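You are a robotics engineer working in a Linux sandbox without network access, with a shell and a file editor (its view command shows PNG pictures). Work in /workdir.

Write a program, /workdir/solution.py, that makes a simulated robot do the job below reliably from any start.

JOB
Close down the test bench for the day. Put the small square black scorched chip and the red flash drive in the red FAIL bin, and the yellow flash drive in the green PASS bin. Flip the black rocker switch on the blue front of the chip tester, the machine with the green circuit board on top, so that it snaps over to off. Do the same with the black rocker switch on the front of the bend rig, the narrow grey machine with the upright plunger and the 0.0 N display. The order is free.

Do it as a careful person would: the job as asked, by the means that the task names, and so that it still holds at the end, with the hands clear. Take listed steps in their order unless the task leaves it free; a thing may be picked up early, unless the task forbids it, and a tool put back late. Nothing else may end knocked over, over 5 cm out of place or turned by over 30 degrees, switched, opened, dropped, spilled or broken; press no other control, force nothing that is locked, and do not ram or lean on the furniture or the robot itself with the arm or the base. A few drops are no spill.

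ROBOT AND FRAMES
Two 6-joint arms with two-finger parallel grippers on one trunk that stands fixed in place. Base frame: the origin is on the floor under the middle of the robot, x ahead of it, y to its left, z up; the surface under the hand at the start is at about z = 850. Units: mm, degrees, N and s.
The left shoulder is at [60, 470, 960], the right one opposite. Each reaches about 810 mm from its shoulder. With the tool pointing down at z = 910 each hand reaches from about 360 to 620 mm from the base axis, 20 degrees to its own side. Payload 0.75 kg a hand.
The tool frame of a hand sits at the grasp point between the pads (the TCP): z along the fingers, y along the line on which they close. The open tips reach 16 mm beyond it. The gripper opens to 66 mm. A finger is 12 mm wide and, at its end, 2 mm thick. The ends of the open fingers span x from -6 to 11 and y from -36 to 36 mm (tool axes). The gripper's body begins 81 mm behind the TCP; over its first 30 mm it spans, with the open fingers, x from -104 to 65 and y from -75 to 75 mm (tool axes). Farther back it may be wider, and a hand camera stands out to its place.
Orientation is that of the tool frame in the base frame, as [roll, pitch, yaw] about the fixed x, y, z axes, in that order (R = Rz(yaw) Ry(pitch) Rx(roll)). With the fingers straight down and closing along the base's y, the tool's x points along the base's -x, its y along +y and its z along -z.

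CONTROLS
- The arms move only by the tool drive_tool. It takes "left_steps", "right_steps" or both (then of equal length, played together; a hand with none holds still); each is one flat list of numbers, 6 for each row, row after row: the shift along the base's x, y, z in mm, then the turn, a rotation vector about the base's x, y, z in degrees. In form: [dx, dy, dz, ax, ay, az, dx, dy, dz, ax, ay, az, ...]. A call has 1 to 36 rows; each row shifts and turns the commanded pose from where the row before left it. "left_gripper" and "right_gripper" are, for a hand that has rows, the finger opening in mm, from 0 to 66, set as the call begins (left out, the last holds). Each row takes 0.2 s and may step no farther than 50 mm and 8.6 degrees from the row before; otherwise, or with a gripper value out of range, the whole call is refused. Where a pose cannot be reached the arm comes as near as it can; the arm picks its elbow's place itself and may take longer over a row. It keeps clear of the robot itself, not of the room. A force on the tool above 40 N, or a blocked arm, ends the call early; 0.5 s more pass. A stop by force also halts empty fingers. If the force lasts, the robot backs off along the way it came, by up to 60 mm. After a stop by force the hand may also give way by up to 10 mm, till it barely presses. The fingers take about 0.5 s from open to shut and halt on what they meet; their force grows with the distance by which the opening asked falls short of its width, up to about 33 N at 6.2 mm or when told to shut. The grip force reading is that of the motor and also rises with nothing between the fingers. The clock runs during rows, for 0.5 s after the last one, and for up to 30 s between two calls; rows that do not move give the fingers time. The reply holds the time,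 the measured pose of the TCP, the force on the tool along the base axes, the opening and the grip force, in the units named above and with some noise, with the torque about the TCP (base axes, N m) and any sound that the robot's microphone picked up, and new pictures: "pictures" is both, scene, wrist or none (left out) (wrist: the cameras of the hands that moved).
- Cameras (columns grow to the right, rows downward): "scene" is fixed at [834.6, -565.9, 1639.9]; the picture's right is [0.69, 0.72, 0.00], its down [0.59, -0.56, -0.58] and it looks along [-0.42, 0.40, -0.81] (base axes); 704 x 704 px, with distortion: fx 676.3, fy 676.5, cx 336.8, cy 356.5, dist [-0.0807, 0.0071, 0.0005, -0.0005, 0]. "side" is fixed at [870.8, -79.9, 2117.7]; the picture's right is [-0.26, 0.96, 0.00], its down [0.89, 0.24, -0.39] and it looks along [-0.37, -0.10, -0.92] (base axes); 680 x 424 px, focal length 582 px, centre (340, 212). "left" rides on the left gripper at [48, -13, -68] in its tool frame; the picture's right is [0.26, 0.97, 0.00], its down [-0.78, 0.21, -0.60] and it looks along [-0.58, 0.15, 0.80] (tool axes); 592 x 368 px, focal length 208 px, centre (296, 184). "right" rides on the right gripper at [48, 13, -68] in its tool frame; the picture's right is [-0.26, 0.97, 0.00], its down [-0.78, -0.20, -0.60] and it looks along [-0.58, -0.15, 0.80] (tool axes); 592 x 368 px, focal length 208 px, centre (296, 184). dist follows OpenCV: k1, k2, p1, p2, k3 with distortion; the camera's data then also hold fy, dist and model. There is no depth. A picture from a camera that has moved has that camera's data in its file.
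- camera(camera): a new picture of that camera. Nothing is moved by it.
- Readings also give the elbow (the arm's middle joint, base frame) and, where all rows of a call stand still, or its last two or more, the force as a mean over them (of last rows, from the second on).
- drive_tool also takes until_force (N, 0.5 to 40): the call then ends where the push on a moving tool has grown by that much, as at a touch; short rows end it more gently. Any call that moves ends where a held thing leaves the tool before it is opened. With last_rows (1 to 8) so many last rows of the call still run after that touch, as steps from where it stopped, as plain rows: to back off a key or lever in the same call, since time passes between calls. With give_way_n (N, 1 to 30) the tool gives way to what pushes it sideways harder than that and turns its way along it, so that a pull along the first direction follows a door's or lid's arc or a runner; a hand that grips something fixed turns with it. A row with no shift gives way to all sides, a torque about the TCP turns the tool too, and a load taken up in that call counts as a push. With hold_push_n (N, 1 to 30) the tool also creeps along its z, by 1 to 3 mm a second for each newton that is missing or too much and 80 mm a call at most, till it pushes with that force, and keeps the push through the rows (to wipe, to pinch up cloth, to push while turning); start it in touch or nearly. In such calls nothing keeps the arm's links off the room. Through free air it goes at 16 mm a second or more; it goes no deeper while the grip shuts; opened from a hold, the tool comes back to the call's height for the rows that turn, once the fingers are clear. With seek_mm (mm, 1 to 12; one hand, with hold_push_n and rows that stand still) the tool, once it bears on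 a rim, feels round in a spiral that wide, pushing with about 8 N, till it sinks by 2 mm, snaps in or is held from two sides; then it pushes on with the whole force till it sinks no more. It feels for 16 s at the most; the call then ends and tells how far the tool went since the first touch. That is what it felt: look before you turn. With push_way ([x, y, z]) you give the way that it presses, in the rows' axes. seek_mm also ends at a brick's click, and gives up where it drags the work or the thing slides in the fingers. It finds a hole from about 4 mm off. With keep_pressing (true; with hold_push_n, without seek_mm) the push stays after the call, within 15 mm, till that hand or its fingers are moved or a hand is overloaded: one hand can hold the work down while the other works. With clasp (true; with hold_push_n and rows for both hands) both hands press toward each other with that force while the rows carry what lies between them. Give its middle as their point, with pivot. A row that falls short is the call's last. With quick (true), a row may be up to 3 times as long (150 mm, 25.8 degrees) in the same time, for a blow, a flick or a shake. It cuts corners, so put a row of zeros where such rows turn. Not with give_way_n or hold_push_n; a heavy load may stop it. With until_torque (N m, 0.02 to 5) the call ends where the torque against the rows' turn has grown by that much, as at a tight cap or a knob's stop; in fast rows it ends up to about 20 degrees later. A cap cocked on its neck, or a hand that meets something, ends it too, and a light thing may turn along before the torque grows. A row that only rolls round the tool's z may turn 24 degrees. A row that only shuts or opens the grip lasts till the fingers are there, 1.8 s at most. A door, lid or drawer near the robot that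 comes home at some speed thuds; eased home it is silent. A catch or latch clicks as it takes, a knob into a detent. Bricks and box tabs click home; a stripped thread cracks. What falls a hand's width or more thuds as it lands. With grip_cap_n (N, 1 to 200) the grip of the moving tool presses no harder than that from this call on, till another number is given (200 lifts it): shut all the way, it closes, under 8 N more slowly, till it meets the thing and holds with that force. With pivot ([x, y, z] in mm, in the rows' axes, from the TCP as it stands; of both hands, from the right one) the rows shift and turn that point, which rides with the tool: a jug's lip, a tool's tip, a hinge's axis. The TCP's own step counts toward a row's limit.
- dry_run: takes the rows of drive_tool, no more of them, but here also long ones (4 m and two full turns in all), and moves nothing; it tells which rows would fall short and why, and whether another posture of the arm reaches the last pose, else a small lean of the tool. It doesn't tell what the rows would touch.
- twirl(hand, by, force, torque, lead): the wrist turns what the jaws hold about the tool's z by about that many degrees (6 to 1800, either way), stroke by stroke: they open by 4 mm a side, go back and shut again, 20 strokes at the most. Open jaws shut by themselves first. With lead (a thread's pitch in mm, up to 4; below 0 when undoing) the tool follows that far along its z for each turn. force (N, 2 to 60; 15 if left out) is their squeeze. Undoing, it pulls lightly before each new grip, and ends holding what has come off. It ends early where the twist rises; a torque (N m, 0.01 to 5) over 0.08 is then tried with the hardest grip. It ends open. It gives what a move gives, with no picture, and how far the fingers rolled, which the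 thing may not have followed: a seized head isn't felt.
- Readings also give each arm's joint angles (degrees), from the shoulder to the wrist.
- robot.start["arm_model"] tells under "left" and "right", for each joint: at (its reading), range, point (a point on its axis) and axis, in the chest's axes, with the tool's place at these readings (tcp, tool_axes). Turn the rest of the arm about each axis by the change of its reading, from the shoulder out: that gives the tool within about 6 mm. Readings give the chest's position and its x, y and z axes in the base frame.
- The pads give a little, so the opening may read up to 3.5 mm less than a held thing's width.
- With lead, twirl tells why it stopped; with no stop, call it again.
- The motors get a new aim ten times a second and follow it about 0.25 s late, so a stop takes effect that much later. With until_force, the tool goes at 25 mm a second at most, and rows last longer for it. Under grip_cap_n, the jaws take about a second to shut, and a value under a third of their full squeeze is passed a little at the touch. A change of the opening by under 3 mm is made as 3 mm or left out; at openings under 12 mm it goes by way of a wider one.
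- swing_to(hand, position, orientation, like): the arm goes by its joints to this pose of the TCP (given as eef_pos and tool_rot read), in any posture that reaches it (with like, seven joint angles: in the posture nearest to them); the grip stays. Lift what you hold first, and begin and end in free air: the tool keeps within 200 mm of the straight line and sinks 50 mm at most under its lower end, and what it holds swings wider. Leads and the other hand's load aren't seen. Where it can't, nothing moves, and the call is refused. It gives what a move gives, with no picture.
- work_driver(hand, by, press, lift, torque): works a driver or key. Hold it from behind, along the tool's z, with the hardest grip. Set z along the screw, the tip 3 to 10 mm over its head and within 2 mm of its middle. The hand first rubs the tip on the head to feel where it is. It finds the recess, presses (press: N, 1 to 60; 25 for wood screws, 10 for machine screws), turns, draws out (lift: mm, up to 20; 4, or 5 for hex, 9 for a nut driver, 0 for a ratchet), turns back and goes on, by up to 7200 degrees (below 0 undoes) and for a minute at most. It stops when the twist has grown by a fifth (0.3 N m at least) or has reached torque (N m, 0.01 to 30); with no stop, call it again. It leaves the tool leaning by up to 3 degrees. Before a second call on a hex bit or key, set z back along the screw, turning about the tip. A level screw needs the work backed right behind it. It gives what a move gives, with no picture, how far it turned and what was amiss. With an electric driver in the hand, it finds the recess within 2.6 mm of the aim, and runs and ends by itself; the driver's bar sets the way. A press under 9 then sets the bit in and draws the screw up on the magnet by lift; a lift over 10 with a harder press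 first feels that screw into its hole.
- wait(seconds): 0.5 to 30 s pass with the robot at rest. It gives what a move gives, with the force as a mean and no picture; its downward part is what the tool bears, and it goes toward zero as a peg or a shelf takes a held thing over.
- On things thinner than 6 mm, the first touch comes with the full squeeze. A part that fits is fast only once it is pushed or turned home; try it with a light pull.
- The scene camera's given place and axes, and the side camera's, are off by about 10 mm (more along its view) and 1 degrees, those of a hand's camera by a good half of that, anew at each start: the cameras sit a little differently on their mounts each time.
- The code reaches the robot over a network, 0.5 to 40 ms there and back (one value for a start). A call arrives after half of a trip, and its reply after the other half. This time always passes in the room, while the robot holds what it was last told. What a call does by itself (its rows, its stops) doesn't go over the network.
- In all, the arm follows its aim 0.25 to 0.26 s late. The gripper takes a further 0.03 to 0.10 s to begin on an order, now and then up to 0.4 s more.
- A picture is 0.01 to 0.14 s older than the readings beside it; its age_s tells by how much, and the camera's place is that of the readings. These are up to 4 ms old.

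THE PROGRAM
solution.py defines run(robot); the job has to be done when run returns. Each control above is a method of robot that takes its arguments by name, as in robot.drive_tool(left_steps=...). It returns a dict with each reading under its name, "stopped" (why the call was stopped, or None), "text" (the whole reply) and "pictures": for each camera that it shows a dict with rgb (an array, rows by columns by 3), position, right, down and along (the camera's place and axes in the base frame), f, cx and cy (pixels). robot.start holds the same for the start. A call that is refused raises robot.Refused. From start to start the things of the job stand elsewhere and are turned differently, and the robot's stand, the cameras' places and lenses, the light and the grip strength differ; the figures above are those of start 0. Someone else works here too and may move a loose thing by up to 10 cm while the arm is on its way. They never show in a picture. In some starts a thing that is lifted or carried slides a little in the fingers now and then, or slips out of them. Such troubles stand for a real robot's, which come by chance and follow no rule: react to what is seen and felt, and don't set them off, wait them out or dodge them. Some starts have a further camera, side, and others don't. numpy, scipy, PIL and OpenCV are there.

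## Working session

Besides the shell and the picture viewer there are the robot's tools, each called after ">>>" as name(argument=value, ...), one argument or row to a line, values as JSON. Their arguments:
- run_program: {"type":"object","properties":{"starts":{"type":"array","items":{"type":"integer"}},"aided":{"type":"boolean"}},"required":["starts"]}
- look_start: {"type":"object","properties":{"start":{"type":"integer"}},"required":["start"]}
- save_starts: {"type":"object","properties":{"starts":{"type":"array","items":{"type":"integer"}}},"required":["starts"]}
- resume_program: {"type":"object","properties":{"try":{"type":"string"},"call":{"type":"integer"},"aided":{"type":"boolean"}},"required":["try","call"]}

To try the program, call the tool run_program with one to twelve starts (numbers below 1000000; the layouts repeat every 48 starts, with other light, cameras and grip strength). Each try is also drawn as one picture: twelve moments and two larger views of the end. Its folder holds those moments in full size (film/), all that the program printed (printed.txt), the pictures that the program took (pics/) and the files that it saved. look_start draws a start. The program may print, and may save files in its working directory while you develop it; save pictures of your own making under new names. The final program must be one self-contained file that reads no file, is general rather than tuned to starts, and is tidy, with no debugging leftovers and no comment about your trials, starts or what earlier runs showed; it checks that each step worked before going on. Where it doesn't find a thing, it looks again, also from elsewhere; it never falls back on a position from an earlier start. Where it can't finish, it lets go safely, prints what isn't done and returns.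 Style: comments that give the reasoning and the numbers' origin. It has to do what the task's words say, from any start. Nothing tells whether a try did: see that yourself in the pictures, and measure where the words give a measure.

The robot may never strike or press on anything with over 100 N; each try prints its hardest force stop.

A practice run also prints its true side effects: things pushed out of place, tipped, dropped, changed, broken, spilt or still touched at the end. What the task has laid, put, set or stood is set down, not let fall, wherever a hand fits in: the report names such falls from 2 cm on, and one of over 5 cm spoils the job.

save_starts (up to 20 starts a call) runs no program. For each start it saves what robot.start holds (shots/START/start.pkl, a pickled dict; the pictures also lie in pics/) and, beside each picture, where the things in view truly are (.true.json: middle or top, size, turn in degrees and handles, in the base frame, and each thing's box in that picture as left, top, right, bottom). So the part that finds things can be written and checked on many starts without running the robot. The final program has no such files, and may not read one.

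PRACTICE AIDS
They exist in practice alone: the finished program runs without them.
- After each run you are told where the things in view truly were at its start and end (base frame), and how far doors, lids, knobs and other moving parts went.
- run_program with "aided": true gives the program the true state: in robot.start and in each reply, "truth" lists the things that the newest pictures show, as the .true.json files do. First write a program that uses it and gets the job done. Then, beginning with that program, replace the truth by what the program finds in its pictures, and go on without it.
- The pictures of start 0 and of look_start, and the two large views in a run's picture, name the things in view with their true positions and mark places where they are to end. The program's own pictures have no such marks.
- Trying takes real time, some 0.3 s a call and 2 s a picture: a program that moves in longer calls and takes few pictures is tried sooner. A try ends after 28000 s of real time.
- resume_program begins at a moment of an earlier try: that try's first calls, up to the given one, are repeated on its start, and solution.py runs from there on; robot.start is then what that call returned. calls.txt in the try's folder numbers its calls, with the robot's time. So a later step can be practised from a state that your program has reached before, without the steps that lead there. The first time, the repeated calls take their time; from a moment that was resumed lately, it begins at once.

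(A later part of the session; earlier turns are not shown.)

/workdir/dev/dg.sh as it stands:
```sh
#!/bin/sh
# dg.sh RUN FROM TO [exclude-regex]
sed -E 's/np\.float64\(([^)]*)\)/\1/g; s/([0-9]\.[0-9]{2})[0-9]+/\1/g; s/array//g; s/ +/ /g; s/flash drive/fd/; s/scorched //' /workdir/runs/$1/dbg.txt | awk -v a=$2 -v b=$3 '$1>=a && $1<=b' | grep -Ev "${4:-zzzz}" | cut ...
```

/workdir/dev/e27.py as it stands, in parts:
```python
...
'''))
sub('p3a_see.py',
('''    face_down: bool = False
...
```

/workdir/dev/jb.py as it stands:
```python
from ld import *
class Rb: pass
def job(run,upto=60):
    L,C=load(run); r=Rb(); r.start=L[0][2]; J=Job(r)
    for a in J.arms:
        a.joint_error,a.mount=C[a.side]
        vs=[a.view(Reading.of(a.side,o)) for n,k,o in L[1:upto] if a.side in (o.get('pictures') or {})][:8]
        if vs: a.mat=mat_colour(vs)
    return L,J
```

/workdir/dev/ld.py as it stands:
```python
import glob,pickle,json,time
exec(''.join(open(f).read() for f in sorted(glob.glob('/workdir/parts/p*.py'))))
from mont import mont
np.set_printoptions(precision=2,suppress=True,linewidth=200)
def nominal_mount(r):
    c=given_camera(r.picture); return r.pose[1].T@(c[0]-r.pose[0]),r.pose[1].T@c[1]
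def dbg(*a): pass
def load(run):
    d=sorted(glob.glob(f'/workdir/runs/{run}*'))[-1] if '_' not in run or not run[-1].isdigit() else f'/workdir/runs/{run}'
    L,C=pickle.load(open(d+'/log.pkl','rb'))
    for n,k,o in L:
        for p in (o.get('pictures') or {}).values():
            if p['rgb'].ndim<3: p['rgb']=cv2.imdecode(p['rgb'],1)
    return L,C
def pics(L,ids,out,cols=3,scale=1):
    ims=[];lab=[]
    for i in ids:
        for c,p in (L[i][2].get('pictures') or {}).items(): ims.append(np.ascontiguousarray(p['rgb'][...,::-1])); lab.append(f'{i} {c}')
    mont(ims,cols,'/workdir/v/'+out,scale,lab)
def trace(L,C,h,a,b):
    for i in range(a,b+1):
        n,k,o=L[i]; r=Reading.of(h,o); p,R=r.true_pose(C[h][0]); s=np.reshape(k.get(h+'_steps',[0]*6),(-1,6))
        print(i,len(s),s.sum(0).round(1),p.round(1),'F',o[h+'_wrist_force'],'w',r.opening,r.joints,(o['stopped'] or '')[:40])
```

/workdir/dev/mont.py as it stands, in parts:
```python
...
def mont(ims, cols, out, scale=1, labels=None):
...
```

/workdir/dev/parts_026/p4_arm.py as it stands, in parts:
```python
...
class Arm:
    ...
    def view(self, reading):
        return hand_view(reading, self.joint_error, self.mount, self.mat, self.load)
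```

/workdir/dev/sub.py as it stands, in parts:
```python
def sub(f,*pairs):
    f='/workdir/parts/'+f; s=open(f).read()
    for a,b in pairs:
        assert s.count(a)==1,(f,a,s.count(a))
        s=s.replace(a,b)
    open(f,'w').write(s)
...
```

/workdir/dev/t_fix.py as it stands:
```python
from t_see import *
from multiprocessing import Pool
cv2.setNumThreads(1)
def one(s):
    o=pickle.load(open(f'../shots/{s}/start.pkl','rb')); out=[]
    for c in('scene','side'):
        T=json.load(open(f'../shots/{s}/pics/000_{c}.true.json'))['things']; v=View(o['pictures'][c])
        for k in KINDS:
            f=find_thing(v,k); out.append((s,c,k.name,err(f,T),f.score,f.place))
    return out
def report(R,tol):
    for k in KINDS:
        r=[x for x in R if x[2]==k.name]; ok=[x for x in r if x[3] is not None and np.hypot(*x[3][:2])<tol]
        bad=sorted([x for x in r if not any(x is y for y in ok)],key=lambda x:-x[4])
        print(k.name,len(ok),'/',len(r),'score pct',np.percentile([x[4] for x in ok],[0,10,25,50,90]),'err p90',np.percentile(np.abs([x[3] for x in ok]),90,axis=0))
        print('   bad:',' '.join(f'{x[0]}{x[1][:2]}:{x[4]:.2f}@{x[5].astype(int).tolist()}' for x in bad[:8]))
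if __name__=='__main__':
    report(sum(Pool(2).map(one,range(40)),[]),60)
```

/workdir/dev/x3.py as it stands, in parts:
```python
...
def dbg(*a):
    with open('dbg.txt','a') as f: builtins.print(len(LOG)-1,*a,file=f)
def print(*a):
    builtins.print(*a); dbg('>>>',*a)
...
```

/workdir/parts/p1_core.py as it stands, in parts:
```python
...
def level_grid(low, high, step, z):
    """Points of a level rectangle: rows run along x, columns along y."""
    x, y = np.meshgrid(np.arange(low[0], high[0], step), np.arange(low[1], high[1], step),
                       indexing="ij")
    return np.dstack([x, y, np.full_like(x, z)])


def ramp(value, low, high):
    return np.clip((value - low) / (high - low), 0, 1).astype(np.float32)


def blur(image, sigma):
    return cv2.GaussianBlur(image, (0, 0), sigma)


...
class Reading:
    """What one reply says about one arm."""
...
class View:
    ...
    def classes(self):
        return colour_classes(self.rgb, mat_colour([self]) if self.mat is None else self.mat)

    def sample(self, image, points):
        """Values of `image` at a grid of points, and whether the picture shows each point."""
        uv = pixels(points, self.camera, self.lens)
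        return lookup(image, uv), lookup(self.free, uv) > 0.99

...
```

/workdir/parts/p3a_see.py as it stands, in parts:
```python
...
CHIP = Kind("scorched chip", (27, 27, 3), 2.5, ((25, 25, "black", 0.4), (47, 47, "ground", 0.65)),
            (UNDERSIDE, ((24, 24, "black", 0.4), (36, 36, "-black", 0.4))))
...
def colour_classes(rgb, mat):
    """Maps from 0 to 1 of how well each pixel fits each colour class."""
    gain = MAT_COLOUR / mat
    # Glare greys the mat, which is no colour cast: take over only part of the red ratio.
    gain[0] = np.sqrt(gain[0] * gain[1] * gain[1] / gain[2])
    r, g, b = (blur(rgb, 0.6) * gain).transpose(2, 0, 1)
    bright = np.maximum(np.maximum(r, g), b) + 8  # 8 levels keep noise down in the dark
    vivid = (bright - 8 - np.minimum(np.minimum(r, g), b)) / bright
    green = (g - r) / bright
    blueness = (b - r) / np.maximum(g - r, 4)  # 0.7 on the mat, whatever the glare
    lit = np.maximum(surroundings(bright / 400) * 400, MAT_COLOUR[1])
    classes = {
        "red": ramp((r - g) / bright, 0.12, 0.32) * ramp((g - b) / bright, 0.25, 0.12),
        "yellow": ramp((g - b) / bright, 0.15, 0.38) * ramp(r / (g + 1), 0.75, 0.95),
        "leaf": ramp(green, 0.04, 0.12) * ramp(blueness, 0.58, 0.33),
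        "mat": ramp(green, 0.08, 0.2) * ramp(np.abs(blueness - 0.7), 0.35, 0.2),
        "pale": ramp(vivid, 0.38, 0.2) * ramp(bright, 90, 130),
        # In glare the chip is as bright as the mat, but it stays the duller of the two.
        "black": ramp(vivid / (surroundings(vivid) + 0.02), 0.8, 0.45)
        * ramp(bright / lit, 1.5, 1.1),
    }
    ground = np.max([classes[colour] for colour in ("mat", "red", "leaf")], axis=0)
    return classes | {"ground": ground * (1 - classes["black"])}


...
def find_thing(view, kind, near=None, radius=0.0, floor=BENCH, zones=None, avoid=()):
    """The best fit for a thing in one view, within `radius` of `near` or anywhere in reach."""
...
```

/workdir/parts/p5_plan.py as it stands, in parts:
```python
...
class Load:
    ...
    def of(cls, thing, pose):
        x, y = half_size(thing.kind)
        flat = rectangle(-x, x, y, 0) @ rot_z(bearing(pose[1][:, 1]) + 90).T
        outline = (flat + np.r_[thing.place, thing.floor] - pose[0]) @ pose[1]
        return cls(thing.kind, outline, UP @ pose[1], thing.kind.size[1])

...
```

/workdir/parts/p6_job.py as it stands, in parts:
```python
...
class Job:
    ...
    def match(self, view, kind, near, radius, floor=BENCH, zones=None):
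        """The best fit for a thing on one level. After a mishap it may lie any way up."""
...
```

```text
truly, at the end (base frame, mm): chip tester power switch middle [746.0, 372.0, 888.0], turned to -7.0 degrees (shut -7.0, open 7.0); bend rig power switch middle [737.0, 139.0, 883.0], turned to -7.0 degrees (shut -7.0, open 7.0); flash drive middle [388.0, 123.0, 858.0], turned -3.0 degrees; fail bin middle [382.0, 125.0, 875.0], turned 25.0 degrees; flash drive middle [420.0, 539.0, 858.0], turned -124.0 degrees; pass bin middle [420.0, 544.0, 875.0], turned -123.0 degrees; scorched chip middle [380.0, 163.0, 855.0], turned 14.0 degrees; solid-state drive middle [545.0, -434.0, 855.0], turned -3.0 degrees; solid-state drive middle [541.0, -539.0, 855.0], turned -2.0 degrees; solid-state drive middle [549.0, -329.0, 855.0], turned 0.0 degrees; drive copier mode dial middle [633.0, -534.0, 891.0], turned to -60.0 degrees (shut -60.0, open 60.0); antistatic foam pad middle [537.0, -669.0, 863.0]; drive copier start button middle [639.0, -599.0, 896.0], slid to -0.0 (shut 0.0, open 2.0); drive copier stop button middle [637.0, -640.0, 896.0], slid to -0.0 (shut 0.0, open 2.0); solvent dispenser middle [659.0, -318.0, 894.0], turned -92.0 degrees; test board middle [552.0, 191.0, 852.0], turned -89.0 degrees
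truly, parts that move: chip tester power switch turns from -7 (shut) to 7 (open) degrees: 7 at the start, -7 to 7 on the way, -7 at the end; bend rig power switch turns from -7 (shut) to 7 (open) degrees: 7 at the start, -7 to 7 on the way, -7 at the end; test bench drives drawer slides from 0 (shut) to 380 (open) mm: 0 at the start, 0 to 0 on the way, 0 at the end; chip tester test dial turns from -30 (shut) to 30 (open) degrees: -30 at the start, -30 to -30 on the way, -30 at the end; drive copier mode dial turns from -60 (shut) to 60 (open) degrees: -60 at the start, -60 to -60 on the way, -60 at the end; drive copier start button slides from 0 (shut) to 2 (open) mm: -0 at the start, -0 to -0 on the way, -0 at the end; drive copier stop button slides from 0 (shut) to 2 (open) mm: -0 at the start, -0 to -0 on the way, -0 at the end; bend rig zero button slides from 0 (shut) to 2 (open) mm: -0 at the start, -0 to -0 on the way, -0 at the end
The bench is closed down.

start 70: the program ran to its end; ended at 381 s after 225 calls; force stops 1, the hardest at 40 N; side effects: none; picture: runs/031_start70/film.png
truly, at the start (base frame, mm): chip tester power switch middle [728.0, 117.0, 888.0], turned to 7.0 degrees (shut -7.0, open 7.0); bend rig power switch middle [720.0, -115.0, 883.0], turned to 7.0 degrees (shut -7.0, open 7.0); flash drive middle [351.0, 205.0, 855.0], turned 109.0 degrees; fail bin middle [423.0, -85.0, 875.0], turned 163.0 degrees; flash drive middle [327.0, 96.0, 855.0], turned 44.0 degrees; pass bin middle [547.0, 178.0, 875.0], turned -76.0 degrees; scorched chip middle [585.0, 42.0, 852.0], turned 115.0 degrees; test board middle [565.0, -74.0, 852.0], turned -89.0 degrees; flash module middle [540.0, -219.0, 851.0],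 turned -87.0 degrees; flash module middle [595.0, -216.0, 851.0], turned -98.0 degrees; chip tester test dial middle [726.0, 228.0, 894.0], turned to -30.0 degrees (shut -30.0, open 30.0); memory card middle [541.0, -319.0, 852.0], turned -82.0 degrees; chip tester start button middle [732.0, 161.0, 899.0], slid to -0.0 (shut 0.0, open 2.0); plastic tweezers middle [710.0, 70.0, 854.0], turned -84.0 degrees; test board middle [670.0, -83.0, 852.0], turned -96.0 degrees
truly, at the end (base frame, mm): chip tester power switch middle [728.0, 117.0, 888.0], turned to -7.0 degrees (shut -7.0, open 7.0); bend rig power switch middle [720.0, -115.0, 883.0], turned to -7.0 degrees (shut -7.0, open 7.0); flash drive middle [426.0, -96.0, 858.0], turned -9.0 degrees; fail bin middle [422.0, -86.0, 875.0], turned 163.0 degrees; flash drive middle [531.0, 182.0, 858.0], turned 137.0 degrees; pass bin middle [547.0, 178.0, 875.0], turned -76.0 degrees; scorched chip middle [412.0, -57.0, 855.0], turned -84.0 degrees; cleanroom wiper middle [542.0, -434.0, 853.0], its own corners [[487.0, -381.0, 851.0], [485.0, -387.0, 851.0], [490.0, -389.0, 852.0], [497.0, -385.0, 854.0]], 30% lying open; solid-state drive middle [561.0, -595.0, 855.0], turned 0.0 degrees; memory card middle [541.0, -319.0, 852.0], turned -82.0 degrees; log book middle [670.0, 493.0, 874.0], turned -90.0 degrees; solid-state drive middle [558.0, -699.0, 855.0], turned -3.0 degrees; log book middle [669.0, 493.0, 858.0], turned -89.0 degrees; solvent dispenser middle [672.0, -584.0, 894.0], turned -92.0 degrees; flash module middle [540.0, -219.0, 851.0], turned -87.0 degrees; desiccator nitrogen valve middle [709.0, -534.0, 900.0], turned to -0.0 degrees (shut 0.0, open 90.0)
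truly, parts that move: chip tester power switch turns from -7 (shut) to 7 (open) degrees: 7 at the start, -7 to 7 on the way, -7 at the end; bend rig power switch turns from -7 (shut) to 7 (open) degrees: 7 at the start, -7 to 7 on the way, -7 at the end; chip tester test dial turns from -30 (shut) to 30 (open) degrees: -30 at the start, -30 to -30 on the way, -30 at the end; chip tester start button slides from 0 (shut) to 2 (open) mm: -0 at the start, -0 to -0 on the way, -0 at the end; desiccator nitrogen valve turns from 0 (shut) to 90 (open) degrees: -0 at the start, -0 to -0 on the way, -0 at the end; chip tester socket lid turns from 0 (shut) to 105 (open) degrees: -0 at the start, -0 to -0 on the way, -0 at the end; desiccator door turns from 0 (shut) to 105 (open) degrees: 0 at the start, 0 to 0 on the way, 0 at the end; test bench drives drawer slides from 0 (shut) to 380 (open) mm: 0 at the start, 0 to 0 on the way, 0 at the end
The bench is closed down.

start 78: the program ran to its end; ended at 313 s after 191 calls; force stops 0; side effects: none; picture: runs/031_start78/film.png
truly, at the start (base frame, mm): chip tester power switch middle [753.0, -85.0, 888.0], turned to 7.0 degrees (shut -7.0, open 7.0); bend rig power switch middle [735.0, -317.0, 883.0], turned to 7.0 degrees (shut -7.0, open 7.0); flash drive middle [390.0, -47.0, 855.0], turned 131.0 degrees; fail bin middle [324.0, -227.0, 875.0], turned -87.0 degrees; flash drive middle [542.0, -81.0, 855.0], turned -151.0 degrees; pass bin middle [534.0, 80.0, 875.0], turned -115.0 degrees; scorched chip middle [569.0, -152.0, 852.0], turned -157.0 degrees; test board middle [582.0, -269.0, 852.0], turned -92.0 degrees; flash module middle [551.0, -412.0, 851.0], turned -90.0 degrees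; flash module middle [606.0, -412.0, 851.0], turned -101.0 degrees; memory card middle [548.0, -513.0, 852.0], turned -85.0 degrees; test board middle [686.0, -283.0, 852.0], turned -99.0 degrees; chip tester test dial middle [756.0, 25.0, 894.0], turned to -30.0 degrees (shut -30.0, open 30.0); bend rig zero button middle [740.0, -276.0, 894.0], slid to -0.0 (shut 0.0, open 2.0); memory module middle [674.0, -442.0, 852.0], turned -93.0 degrees; chip tester start button middle [759.0, -42.0, 899.0], slid to -0.0 (shut 0.0, open 2.0)
truly, at the end (base frame, mm): chip tester power switch middle [753.0, -85.0, 888.0], turned to -7.0 degrees (shut -7.0, open 7.0); bend rig power switch middle [735.0, -317.0, 883.0], turned to -7.0 degrees (shut -7.0, open 7.0); flash drive middle [308.0, -222.0, 858.0], turned 73.0 degrees; fail bin middle [319.0, -228.0, 875.0], turned -88.0 degrees; flash drive middle [528.0, 81.0, 858.0], turned -120.0 degrees; pass bin middle [532.0, 81.0, 875.0], turned -115.0 degrees; scorched chip middle [354.0, -230.0, 855.0], turned -96.0 degrees; flash module middle [551.0, -412.0, 851.0], turned -90.0 degrees; memory card middle [548.0, -513.0, 852.0], turned -85.0 degrees; flash module middle [606.0, -412.0, 851.0], turned -101.0 degrees; cleanroom wiper middle [544.0, -628.0, 853.0], its own corners [[491.0, -573.0, 851.0], [489.0, -578.0, 851.0], [494.0, -580.0, 852.0], [501.0, -577.0, 854.0]], 30% lying open; test board middle [582.0, -269.0, 852.0], turned -92.0 degrees; memory module middle [674.0, -442.0, 852.0], turned -93.0 degrees; desiccator door middle [748.0, -605.0, 1114.0], turned to 0.0 degrees (shut 0.0, open 105.0); test board middle [686.0, -283.0, 852.0], turned -99.0 degrees; antistatic brush middle [699.0, -629.0, 857.0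], turned -92.0 degrees
truly, parts that move: chip tester power switch turns from -7 (shut) to 7 (open) degrees: 7 at the start, -7 to 7 on the way, -7 at the end; bend rig power switch turns from -7 (shut) to 7 (open) degrees: 7 at the start, -7 to 7 on the way, -7 at the end; chip tester test dial turns from -30 (shut) to 30 (open) degrees: -30 at the start, -30 to -30 on the way, -30 at the end; bend rig zero button slides from 0 (shut) to 2 (open) mm: -0 at the start, -0 to -0 on the way, -0 at the end; chip tester start button slides from 0 (shut) to 2 (open) mm: -0 at the start, -0 to -0 on the way, -0 at the end; desiccator door turns from 0 (shut) to 105 (open) degrees: 0 at the start, 0 to 0 on the way, 0 at the end; bend rig ram slides from 0 (shut) to 20 (open) mm: -0 at the start, -0 to -0 on the way, -0 at the end; chip tester socket lid turns from 0 (shut) to 105 (open) degrees: -0 at the start, -0 to -0 on the way, -0 at the end
The bench is closed down.
```

```bash
cd /workdir; n=$(grep -m1 "has moved" runs/031_start52/dbg.txt | cut -d' ' -f1); sh dev/dg.sh 031_start52 $((n-12)) $((n+16)) 'bin \[|fd' | cut -c1-170; echo; n=$(grep -m1 "left the fingers" runs/031_start48/dbg.txt | cut -d' ' -f1); sh dev/dg.sh 031_start48 $((n-16)) $((n+85)) 'bin \[|fd|choice' | cut -c1-150
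```

```text
46 choice left 23.60 (47.88, 115.39)
46 choice right 103.14 (63.70, 107.97)
50 see chip [545.8 62.2] 75 0.84 None
50 grasp 23.79 [544.9 62.5 867.9] 51.0 [-43.7 48.8 53.5 14.1 56.3 -34.4]
53 close 1 [-3.2 -1.2] -4 0.58 [ 0.8 -1.6 -2.7]
55 close 0.45 [-2.3 2.4] 14 0.49 [-3.2 -1.5 7.5]
57 close 0.18 [-4.9 4.1] -73 0.37 [-1.3 2.1 -4.2]
57 >>> Setback: the chip has moved.
57 choice left 23.79 (47.66, 115.74)
57 choice right 104.13 (65.78, 108.81)
63 see chip [546. 62.] 75 0.85 None
63 grasp 24.07 [545.2 62.2 867.9] 51.0 [-43.7 48.9 53.3 14.1 56.4 -34.3]
66 close 1 [-2.8 -0.2] -3 0.57 [-0.6 -1.7 -0.2]
68 close 0.45 [-2.4 2.4] -74 0.51 [-0.5 -3.2 3.7]
70 close 0.18 [-4.4 1.6] 5 0.45 [1. 1.2 0.6]

50 see chip [ 562. -241.] 6 0.83 None
50 grasp 1.53 [ 564.5 -240.7 866. ] 51.0 [24.4 46.8 54. 0. 79.2 18.4]
53 close 1 [ 0.8 -0.2] 1 0.86 [1. 3.5 0.7]
55 close 0.45 [-0. 0.] 1 0.85 [ 0.1 0.7 -2.2]
57 close 0.18 [-0.3 0.3] 1 0.85 [ 1.7 -0.7 6.2]
60 landed -1.90
61 close 0 [-0.5 0. ] 1 0.81 [ 0.4 -1.2 -1.9]
62 width 25.8
64 release 31.64 [ 401.3 -345.5 877.3] [ 11.6 9.4 116.7 19.7 52.9 -20.3]
65 !!! stopped in row 7 (right hand): the held thing left the tool; the commanded pose is now the measured one None
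66 >>> Setback: the chip left the fingers.
69 locate chip [(([ 364. , -198.2]), 0.51), (([ 459.5, -273.2]), 0.78)]
73 see chip [ 452.8 -300.5] 63 0.78 None
73 grasp 142.01 [ 456. -297.9 866.1] 47.0 [ 25.6 35.2 77.7 -4.6 86.5 -12.4]
75 close 1 [-0.2 0.8] 0 0.84 [-1.1 1.1 0.9]
77 close 0.45 [-1. 0.5] 0 0.84 [ 1.7 0.1 -4.1]
79 close 0.18 [-1.2 0.7] -1 0.78 [-1.6 -0.2 -6.6]
87 landed -1.40
88 close 0 [-1.5 0.5] -1 0.73 [-0.5 -0. -1.4]
89 width 2.0
90 >>> Setback: the fingers missed the chip.
95 see chip [ 447. -293.7] 46 0.51 None
95 grasp 59.18 [ 449.1 -292.3 866.2] 55.0 [24.9 24.9 93.2 -0.9 66.7 -8.7]
97 close 1 [-3.2 -0.2] -8 0.84 [-0.9 -2.1 2.5]
99 close 0.45 [-2.9 0. ] -9 0.8 [1.5 1. 1.9]
101 close 0.18 [-2. 0.8] -2 0.55 [-0.1 0.5 -0.4]
104 landed -1.26
105 close 0 [ 5.4 -2.4] -28 0.35 [ 0.8 1.2 -1.3]
105 >>> Setback: the chip has moved.
111 see chip [ 447.3 -293.5] 49 0.45 None
111 grasp 58.81 [ 449.3 -292. 866.2] 55.0 [ 25.1 25. 93.2 -1.1 66.7 -11.5]
114 close 1 [-3.2 -0.2] -10 0.84 [2.2 1.3 0.8]
116 close 0.45 [-3.4 0. ] -11 0.78 [1. 0.6 3.8]
118 close 0.18 [-2.5 0.3] -5 0.57 [-0.3 0.2 -1.6]
122 landed -1.43
123 close 0 [ 7. -6.8] 36 0.24 [-0.4 0.8 -1.4]
123 >>> Setback: the chip has moved.
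129 see chip [ 447.5 -293.2] 44 0.47 None
129 grasp 53.91 [ 449.7 -291.9 866.3] 55.0 [25.1 28.2 88.2 -1.2 73.5 -6.4]
131 close 1 [-3.2 -0.8] -5 0.83 [-0.6 0.2 1. ]
133 close 0.45 [-3.5 -1. ] -6 0.84 [0.1 0.7 1.9]
135 close 0.18 [-3.6 -0.2] -6 0.79 [-0.1 0.1 2.5]
138 landed -1.47
139 close 0 [-3.6 -0.4] -5 0.7 [ 1.8 -0.7 -1.5]
140 width 25.8
145 release 6.72 [ 371.9 -198.4 870.7] [ 41.1 19.3 101.3 0. 59.3 0. ]
146 !!! stopped in row 6 (right hand): the held thing left the tool; the commanded pose is now the measured one thud
147 >>> Setback: the chip left the fingers.
150 locate chip [(([ 350.9, -210.7]), 0.53), (([ 362.8, -336.8]), 0.45)]
```

```bash
cd /workdir/dev && cat > t_52.py <<'E'
from jb import *
ims=[];lab=[]
for run,h,ids in (('031_start52','left',(53,57)),('031_start48','right',(88,95,105,139))):
    L,J=job(run)
    for i in ids: ims.append(np.ascontiguousarray(L[i][2]['pictures'][h]['rgb'][20:280,130:470,::-1])); lab.append(f'{run[-2:]} {i}')
mont(ims,3,'/workdir/v/t52.png',1.3,lab)
trace(L,load(run)[1],'right',61,66); trace(L,load(run)[1],'right',139,142); trace(L,load(run)[1],'right',146,146)
E
python3 t_52.py | cut -c1-130
```

```text
61 1 [0. 0. 0. 0. 0. 0.] [ 564.6 -241.7  864.1] F [12.0, 4.0, 14.3] w 50.7 [24.4 46.2 55.   3.2 76.5 18.8] 
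62 4 [0. 0. 0. 0. 0. 0.] [ 564.7 -242.2  864.2] F [-21.1, -10.8, 5.4] w 25.8 [24.3 45.9 55.4  3.1 76.  18.8] 
63 7 [-0.6 -0.1 81.9  0.   0.   0. ] [ 562.5 -241.7  924.8] F [-14.7, -8.4, -8.1] w 25.8 [24.5 45.6 44.4  3.1 89.4 19.7] 
64 3 [-1.5 -0.7 21.2  0.   0.   0. ] [ 562.2 -241.4  948.6] F [-18.2, -9.1, -7.7] w 25.8 [24.5 45.4 40.2  3.  93.5 20. ] 
65 9 [-160.4 -118.1   -0.6   16.8   -2.    14.5] [ 435.3 -330.   950.8] F [-6.7, -2.4, -3.3] w 0.0 [ 13.5  10.9  97.8  17.9  70.7 
66 3 [0. 0. 0. 0. 0. 0.] [ 435.3 -330.   950.8] F [-5.1, -1.1, -3.1] w 0.0 [ 13.5  10.9  97.8  17.9  70.7 -10.1] 
139 1 [0. 0. 0. 0. 0. 0.] [ 448.1 -292.8  864.8] F [9.7, 2.7, 15.9] w 54.5 [25.3 27.8 88.7  1.6 71.6 -6.4] 
140 4 [0. 0. 0. 0. 0. 0.] [ 446.  -287.7  864.7] F [6.7, 5.7, 17.1] w 25.8 [25.8 27.7 88.8  2.1 71.4 -6.1] 
141 7 [ 8.5  5.3 80.6  0.   0.   0. ] [ 453.  -289.3  920.6] F [-2.3, -1.8, -8.6] w 25.8 [25.4 26.7 79.5  1.6 84.6 -5.7] 
142 3 [ 3.3  2.1 24.6  0.   0.   0. ] [ 458.  -287.1  944.5] F [-1.6, -2.1, -9.0] w 25.8 [25.4 26.5 75.   1.6 89.2 -5.6] 
146 11 [  20.3  265.6 -128.5   -0.1    2.4   41. ] [ 359.5 -327.4 1007. ] F [5.9, 3.4, 0.6] w 0.0 [ 25.8  -5.2 105.9   2.5  76.3  
```

View /workdir/v/t52.png

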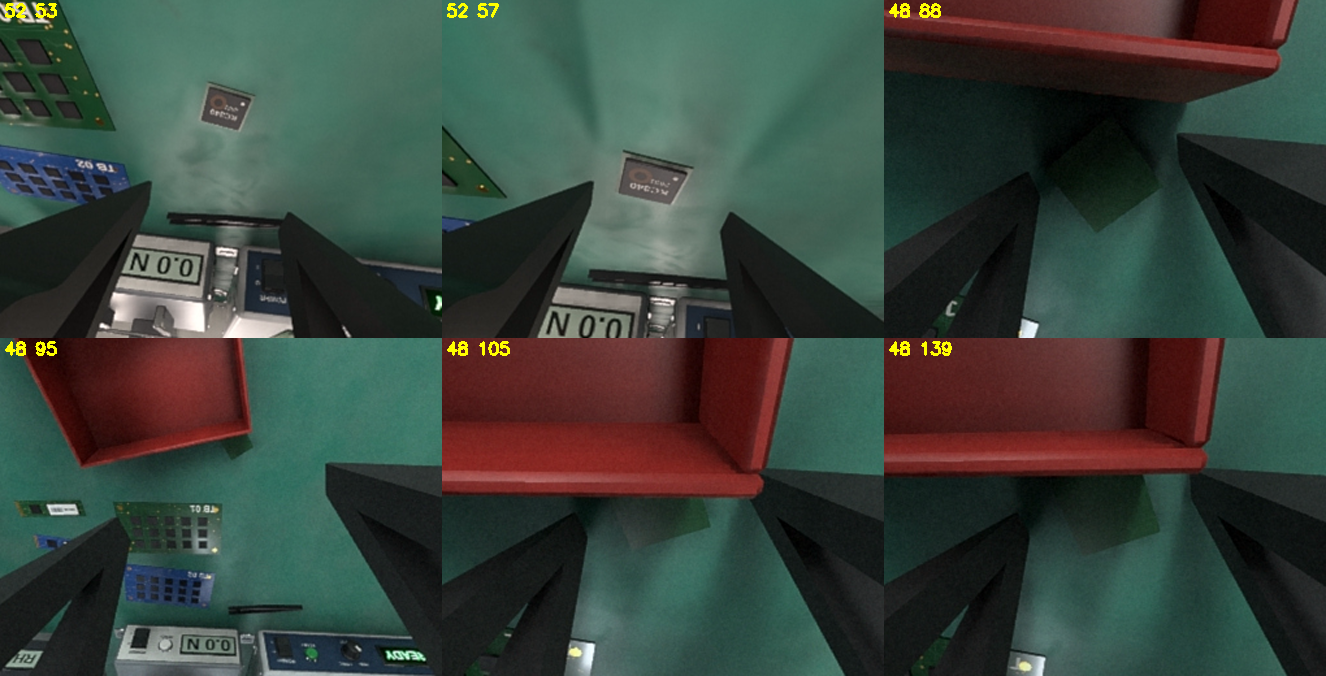

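```bash
cd /workdir
cp -r parts dev/parts_031; cd dev && cat > t_gl.py <<'E'
from jb import *
L,J=job('031_start52'); arm=J.arms[0]; print(arm.mat)
for i in (53,57):
    v=arm.view(Reading.of('left',L[i][2]))
    d=np.array([544,61.])-v.camera[0][:2]; d/=np.linalg.norm(d)
    pts=np.array([[*(np.array([544,61.])+s*d),853] for s in (-40,-24,-18,-6,0,6,18,24,40)])[None]
    print(v.sample(blur(v.rgb,1),pts)[0][0].round().astype(int).tolist())
    for c in ('black','ground'): print(c,v.sample(v.classes[c],pts)[0][0])
E
python3 t_gl.py; grep -h -B1 -A0 "width 2[456]" ../runs/0{22,26,27,31}_start*/dbg.txt | grep close | awk '{for(i=1;i<=NF;i++) if($i ~ /^0\.[0-9]+$/ && $(i+1) ~ /^\[/) print $i}' | sort -n | head -12 | tr '\n' ' '; cat t_seq.py
```

```text
[ 63.86 105.44  90.12]
[[81, 124, 108], [93, 132, 116], [89, 124, 109], [95, 80, 72], [95, 86, 82], [86, 80, 79], [115, 140, 127], [98, 130, 115], [103, 130, 117]]
black [0.   0.   0.01 0.91 1.   1.   0.34 0.   0.02]
ground [1.   1.   0.99 0.   0.   0.   0.66 1.   0.98]
[[91, 132, 116], [109, 140, 126], [84, 103, 91], [110, 94, 87], [121, 112, 109], [89, 84, 83], [115, 132, 121], [109, 129, 117], [118, 135, 124]]
black [0.   0.03 0.21 0.7  0.99 1.   0.06 0.   0.  ]
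ground [1.   0.97 0.79 0.   0.   0.   0.8  1.   0.82]
0.65 0.69 0.7 0.74 0.76 0.76 0.77 0.77 0.77 0.77 0.77 0.78 from t_plan import *
import sys
class Rb: start=pickle.load(open('../shots/0/start.pkl','rb'))
def job_for(s):
    W,P=WS[s]; J=Job(Rb); J.known=dict(W); J.trace={k:t.place for k,t in W.items()}
    for a in J.arms: a.panels={i:p for i,p in enumerate(P)}
    return J
def one(s):
    J=job_for(s); out=f'{s:2d} '; t=time.time()
    for k,b in SORTING:
        if k not in J.known: out+=' ? |'; continue
        arm,relay=J.choose_arm(J.known[k],J.known[b]); arm.calibrated=True
        g=J.grasp_plan(arm,J.known[k])
        if not g: out+=' NOGRASP |'; continue
        out+=f'{arm.side[0].upper()}{g.cost:.0f}'; load=Load.of(J.known[k],g.pose)
        if relay:
            arm=J.other(arm); arm.calibrated=True; out+='~'
            load=Load.of(Found(k,np.zeros(2),0,1),(np.array([0,0,866.]),tool_turn(0,10)))
        p=J.bin_plan(arm,load,J.known[b])
        if not p: out+=' NOBIN |'; continue
        gap=p.gap(Room([J.known[b]],[]),load.outline); tilt=np.degrees(np.arccos(min(1,p.pose[1][2]@load.up)))
        J.known[k]=load.lying(p.pose,BIN_FLOOR); x,y=in_frame_of(J.known[b],J.known[k].place)
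        out+=f'>{p.cost:.0f} ({x:.0f},{y:.0f}) g{gap:.0f} t{tilt:.0f}'
        if k is RED_DRIVE: out+=f' sep{beyond_outline(J.known[k],J.known[CHIP].place):.0f}'
        out+=' | '
    return out+f'{time.time()-t:.0f}s'
if __name__=='__main__':
    cv2.setNumThreads(1)
    print('\n'.join(Pool(2).map(one,eval(sys.argv[1]))))
```

```bash
cd /workdir/dev && cat > t_gl2.py <<'E'
from jb import *
L,J=job('031_start52'); arm=J.arms[0]; ims=[]
for i in (53,57):
    v=arm.view(Reading.of('left',L[i][2])); c=np.array([544,61.]); g=level_grid(c-40,c+40,0.4,853)
    f=find_thing(v,CHIP,c,25); print(f.place,f.score,f.yaw)
    ims+=[v.sample(v.rgb,g)[0][...,::-1].astype(np.uint8).copy()]+[cv2.cvtColor((v.sample(v.classes[k],g)[0]*255).astype(np.uint8),cv2.COLOR_GRAY2BGR) for k in ('black','ground')]
mont(ims,6,'/workdir/v/gl.png',1,['']*6)
E
python3 t_gl2.py
```

```text
[542.75  61.25] 0.5752368387410182 70.0
[541.25  65.25] 0.39198769346815276 -4.0
```

View /workdir/v/gl.png

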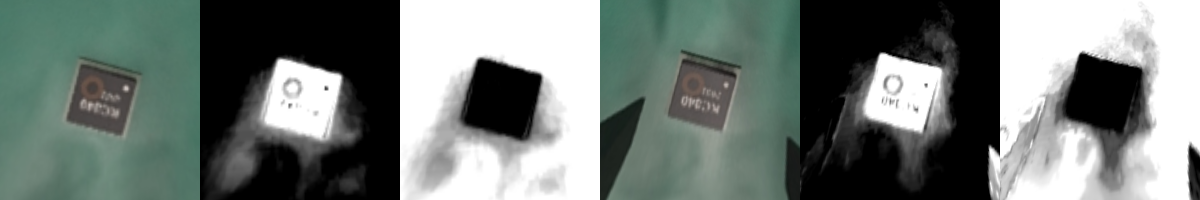

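```bash
cd /workdir/dev && cat > t_close.py <<'E'
from jb import *
import re,os
from multiprocessing import Pool
def one(d):
    L,J=job(os.path.basename(d)); out=[]; place=None
    for line in open(d+'/dbg.txt'):
        m=re.match(r'(\d+)\s+see (scorched chip|red flash|yellow flash)[^\[]*\[([^\]]*)\]',line)
        if m and m[2][0]=='s': place=np.array(m[3].split(),float)
        m=re.match(r'(\d+) grasp \S+ \[([^\]]*)\]',line)
        if m: chip=place is not None and np.linalg.norm(np.array(m[2].split(),float)[:2]-place)<15
        m=re.match(r'(\d+)\s+close',line)
        if m and chip and len(out)<4:
            o=L[int(m[1])][2]; h=list(o['pictures'])[0]; v=J.arms[h=='right'].view(Reading.of(h,o))
            out.append(round(find_thing(v,CHIP,place,25).score,2))
            if len(out)==1: false=round(find_thing(v,CHIP,place,200,avoid=[place]).score,2)
    return min(out),d[-11:],out,false
if __name__=='__main__':
    cv2.setNumThreads(1)
    R=sorted(Pool(2).map(one,sorted(glob.glob('/workdir/runs/026_*')+glob.glob('/workdir/runs/031_*'))))
    for r in R[:7]: print(r)
    print(np.mean([np.mean(r[2]) for r in R]),sorted(r[3] for r in R)[-6:])
E
python3 t_close.py; python3 t_fix.py 2>&1 | tail -8 | cut -c1-200; python3 - <<'E'
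from sub import *
sub('p3a_see.py',('''    classes = {
''','''    # Right under a lamp the mat is all but grey; its last tint of green still gives it away.
    glare = ramp(green, 0.02, 0.07) * ramp(bright / lit, 0.85, 1) * ramp(blueness, 1.4, 1.1)
    classes = {
'''),('''        * ramp(bright / lit, 1.5, 1.1),
''','''        * ramp(bright / lit, 1.5, 1.1) * (1 - glare),
'''),('''for colour in ("mat", "red", "leaf")], axis=0)''','''for colour in ("mat", "red", "leaf")] + [glare], axis=0)'''))
E
echo AFTER; python3 t_close.py; python3 t_fix.py 2>&1 | tail -8 | cut -c1-200
```

```text
(0.39, '031_start52', [0.57, 0.5, 0.39, 0.57], 0.51)
(0.69, '031_start70', [0.78, 0.77, 0.76, 0.69], 0.44)
(0.76, '031_start50', [0.84, 0.84, 0.83, 0.76], 0.46)
(0.77, '031_start51', [0.84, 0.81, 0.83, 0.77], 0.47)
(0.77, '031_start55', [0.86, 0.84, 0.83, 0.77], 0.39)
(0.77, '031_start78', [0.87, 0.87, 0.85, 0.77], 0.27)
(0.78, '026_start38', [0.82, 0.8, 0.79, 0.78], 0.5)
0.8233333333333333 [0.47, 0.49, 0.5, 0.5, 0.5, 0.51]
red flash drive 73 / 80 score pct [0.41 0.62 0.67 0.73 0.83] err p90 [16.67 18.59  1.  ]
   bad: 21sc:0.56@[356, -220] 25sc:0.45@[606, 713] 4si:0.45@[527, -570] 13si:0.45@[642, -300] 31si:0.39@[217, -141] 25si:0.37@[511, 719] 33si:0.36@[250, -481]
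yellow flash drive 80 / 80 score pct [0.45 0.65 0.71 0.75 0.82] err p90 [15.86 19.84  2.  ]
   bad: 
FAIL bin 73 / 80 score pct [0.45 0.75 0.85 0.93 0.96] err p90 [17.5 21.5  1. ]
   bad: 39sc:0.81@[402, 157] 31si:0.75@[639, 512] 38si:0.73@[583, 452] 3si:0.72@[585, 457] 21sc:0.71@[660, 183] 6si:0.65@[608, 289] 30si:0.48@[667, 287]
PASS bin 77 / 80 score pct [0.34 0.67 0.8  0.88 0.93] err p90 [17.9 18.7  1. ]
   bad: 26si:0.26@[567, 237] 17si:0.16@[340, 67] 29si:0.11@[804, 706]
AFTER
(0.68, '031_start70', [0.77, 0.77, 0.75, 0.68], 0.41)
(0.75, '031_start55', [0.84, 0.82, 0.81, 0.75], 0.39)
(0.76, '031_start50', [0.84, 0.84, 0.82, 0.76], 0.44)
(0.76, '031_start51', [0.83, 0.8, 0.81, 0.76], 0.47)
(0.77, '026_start34', [0.83, 0.83, 0.8, 0.77], 0.3)
(0.77, '026_start35', [0.81, 0.82, 0.82, 0.77], 0.42)
(0.78, '026_start26', [0.85, 0.85, 0.85, 0.78], 0.26)
0.8283333333333335 [0.47, 0.49, 0.51, 0.51, 0.51, 0.54]
red flash drive 73 / 80 score pct [0.41 0.62 0.67 0.73 0.83] err p90 [16.67 18.59  1.  ]
   bad: 21sc:0.56@[356, -220] 25sc:0.45@[606, 713] 4si:0.45@[527, -570] 13si:0.45@[642, -300] 31si:0.39@[217, -141] 25si:0.37@[511, 719] 33si:0.36@[250, -481]
yellow flash drive 80 / 80 score pct [0.45 0.65 0.71 0.75 0.82] err p90 [15.86 19.84  2.  ]
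   bad: 
FAIL bin 73 / 80 score pct [0.45 0.75 0.85 0.93 0.96] err p90 [17.5 21.5  1. ]
   bad: 39sc:0.81@[402, 157] 31si:0.75@[639, 512] 38si:0.73@[583, 452] 3si:0.72@[585, 457] 21sc:0.71@[660, 183] 6si:0.65@[608, 289] 30si:0.48@[667, 287]
PASS bin 77 / 80 score pct [0.34 0.67 0.8  0.88 0.93] err p90 [17.9 18.7  1. ]
   bad: 26si:0.26@[567, 237] 17si:0.16@[340, 67] 29si:0.11@[804, 706]
```

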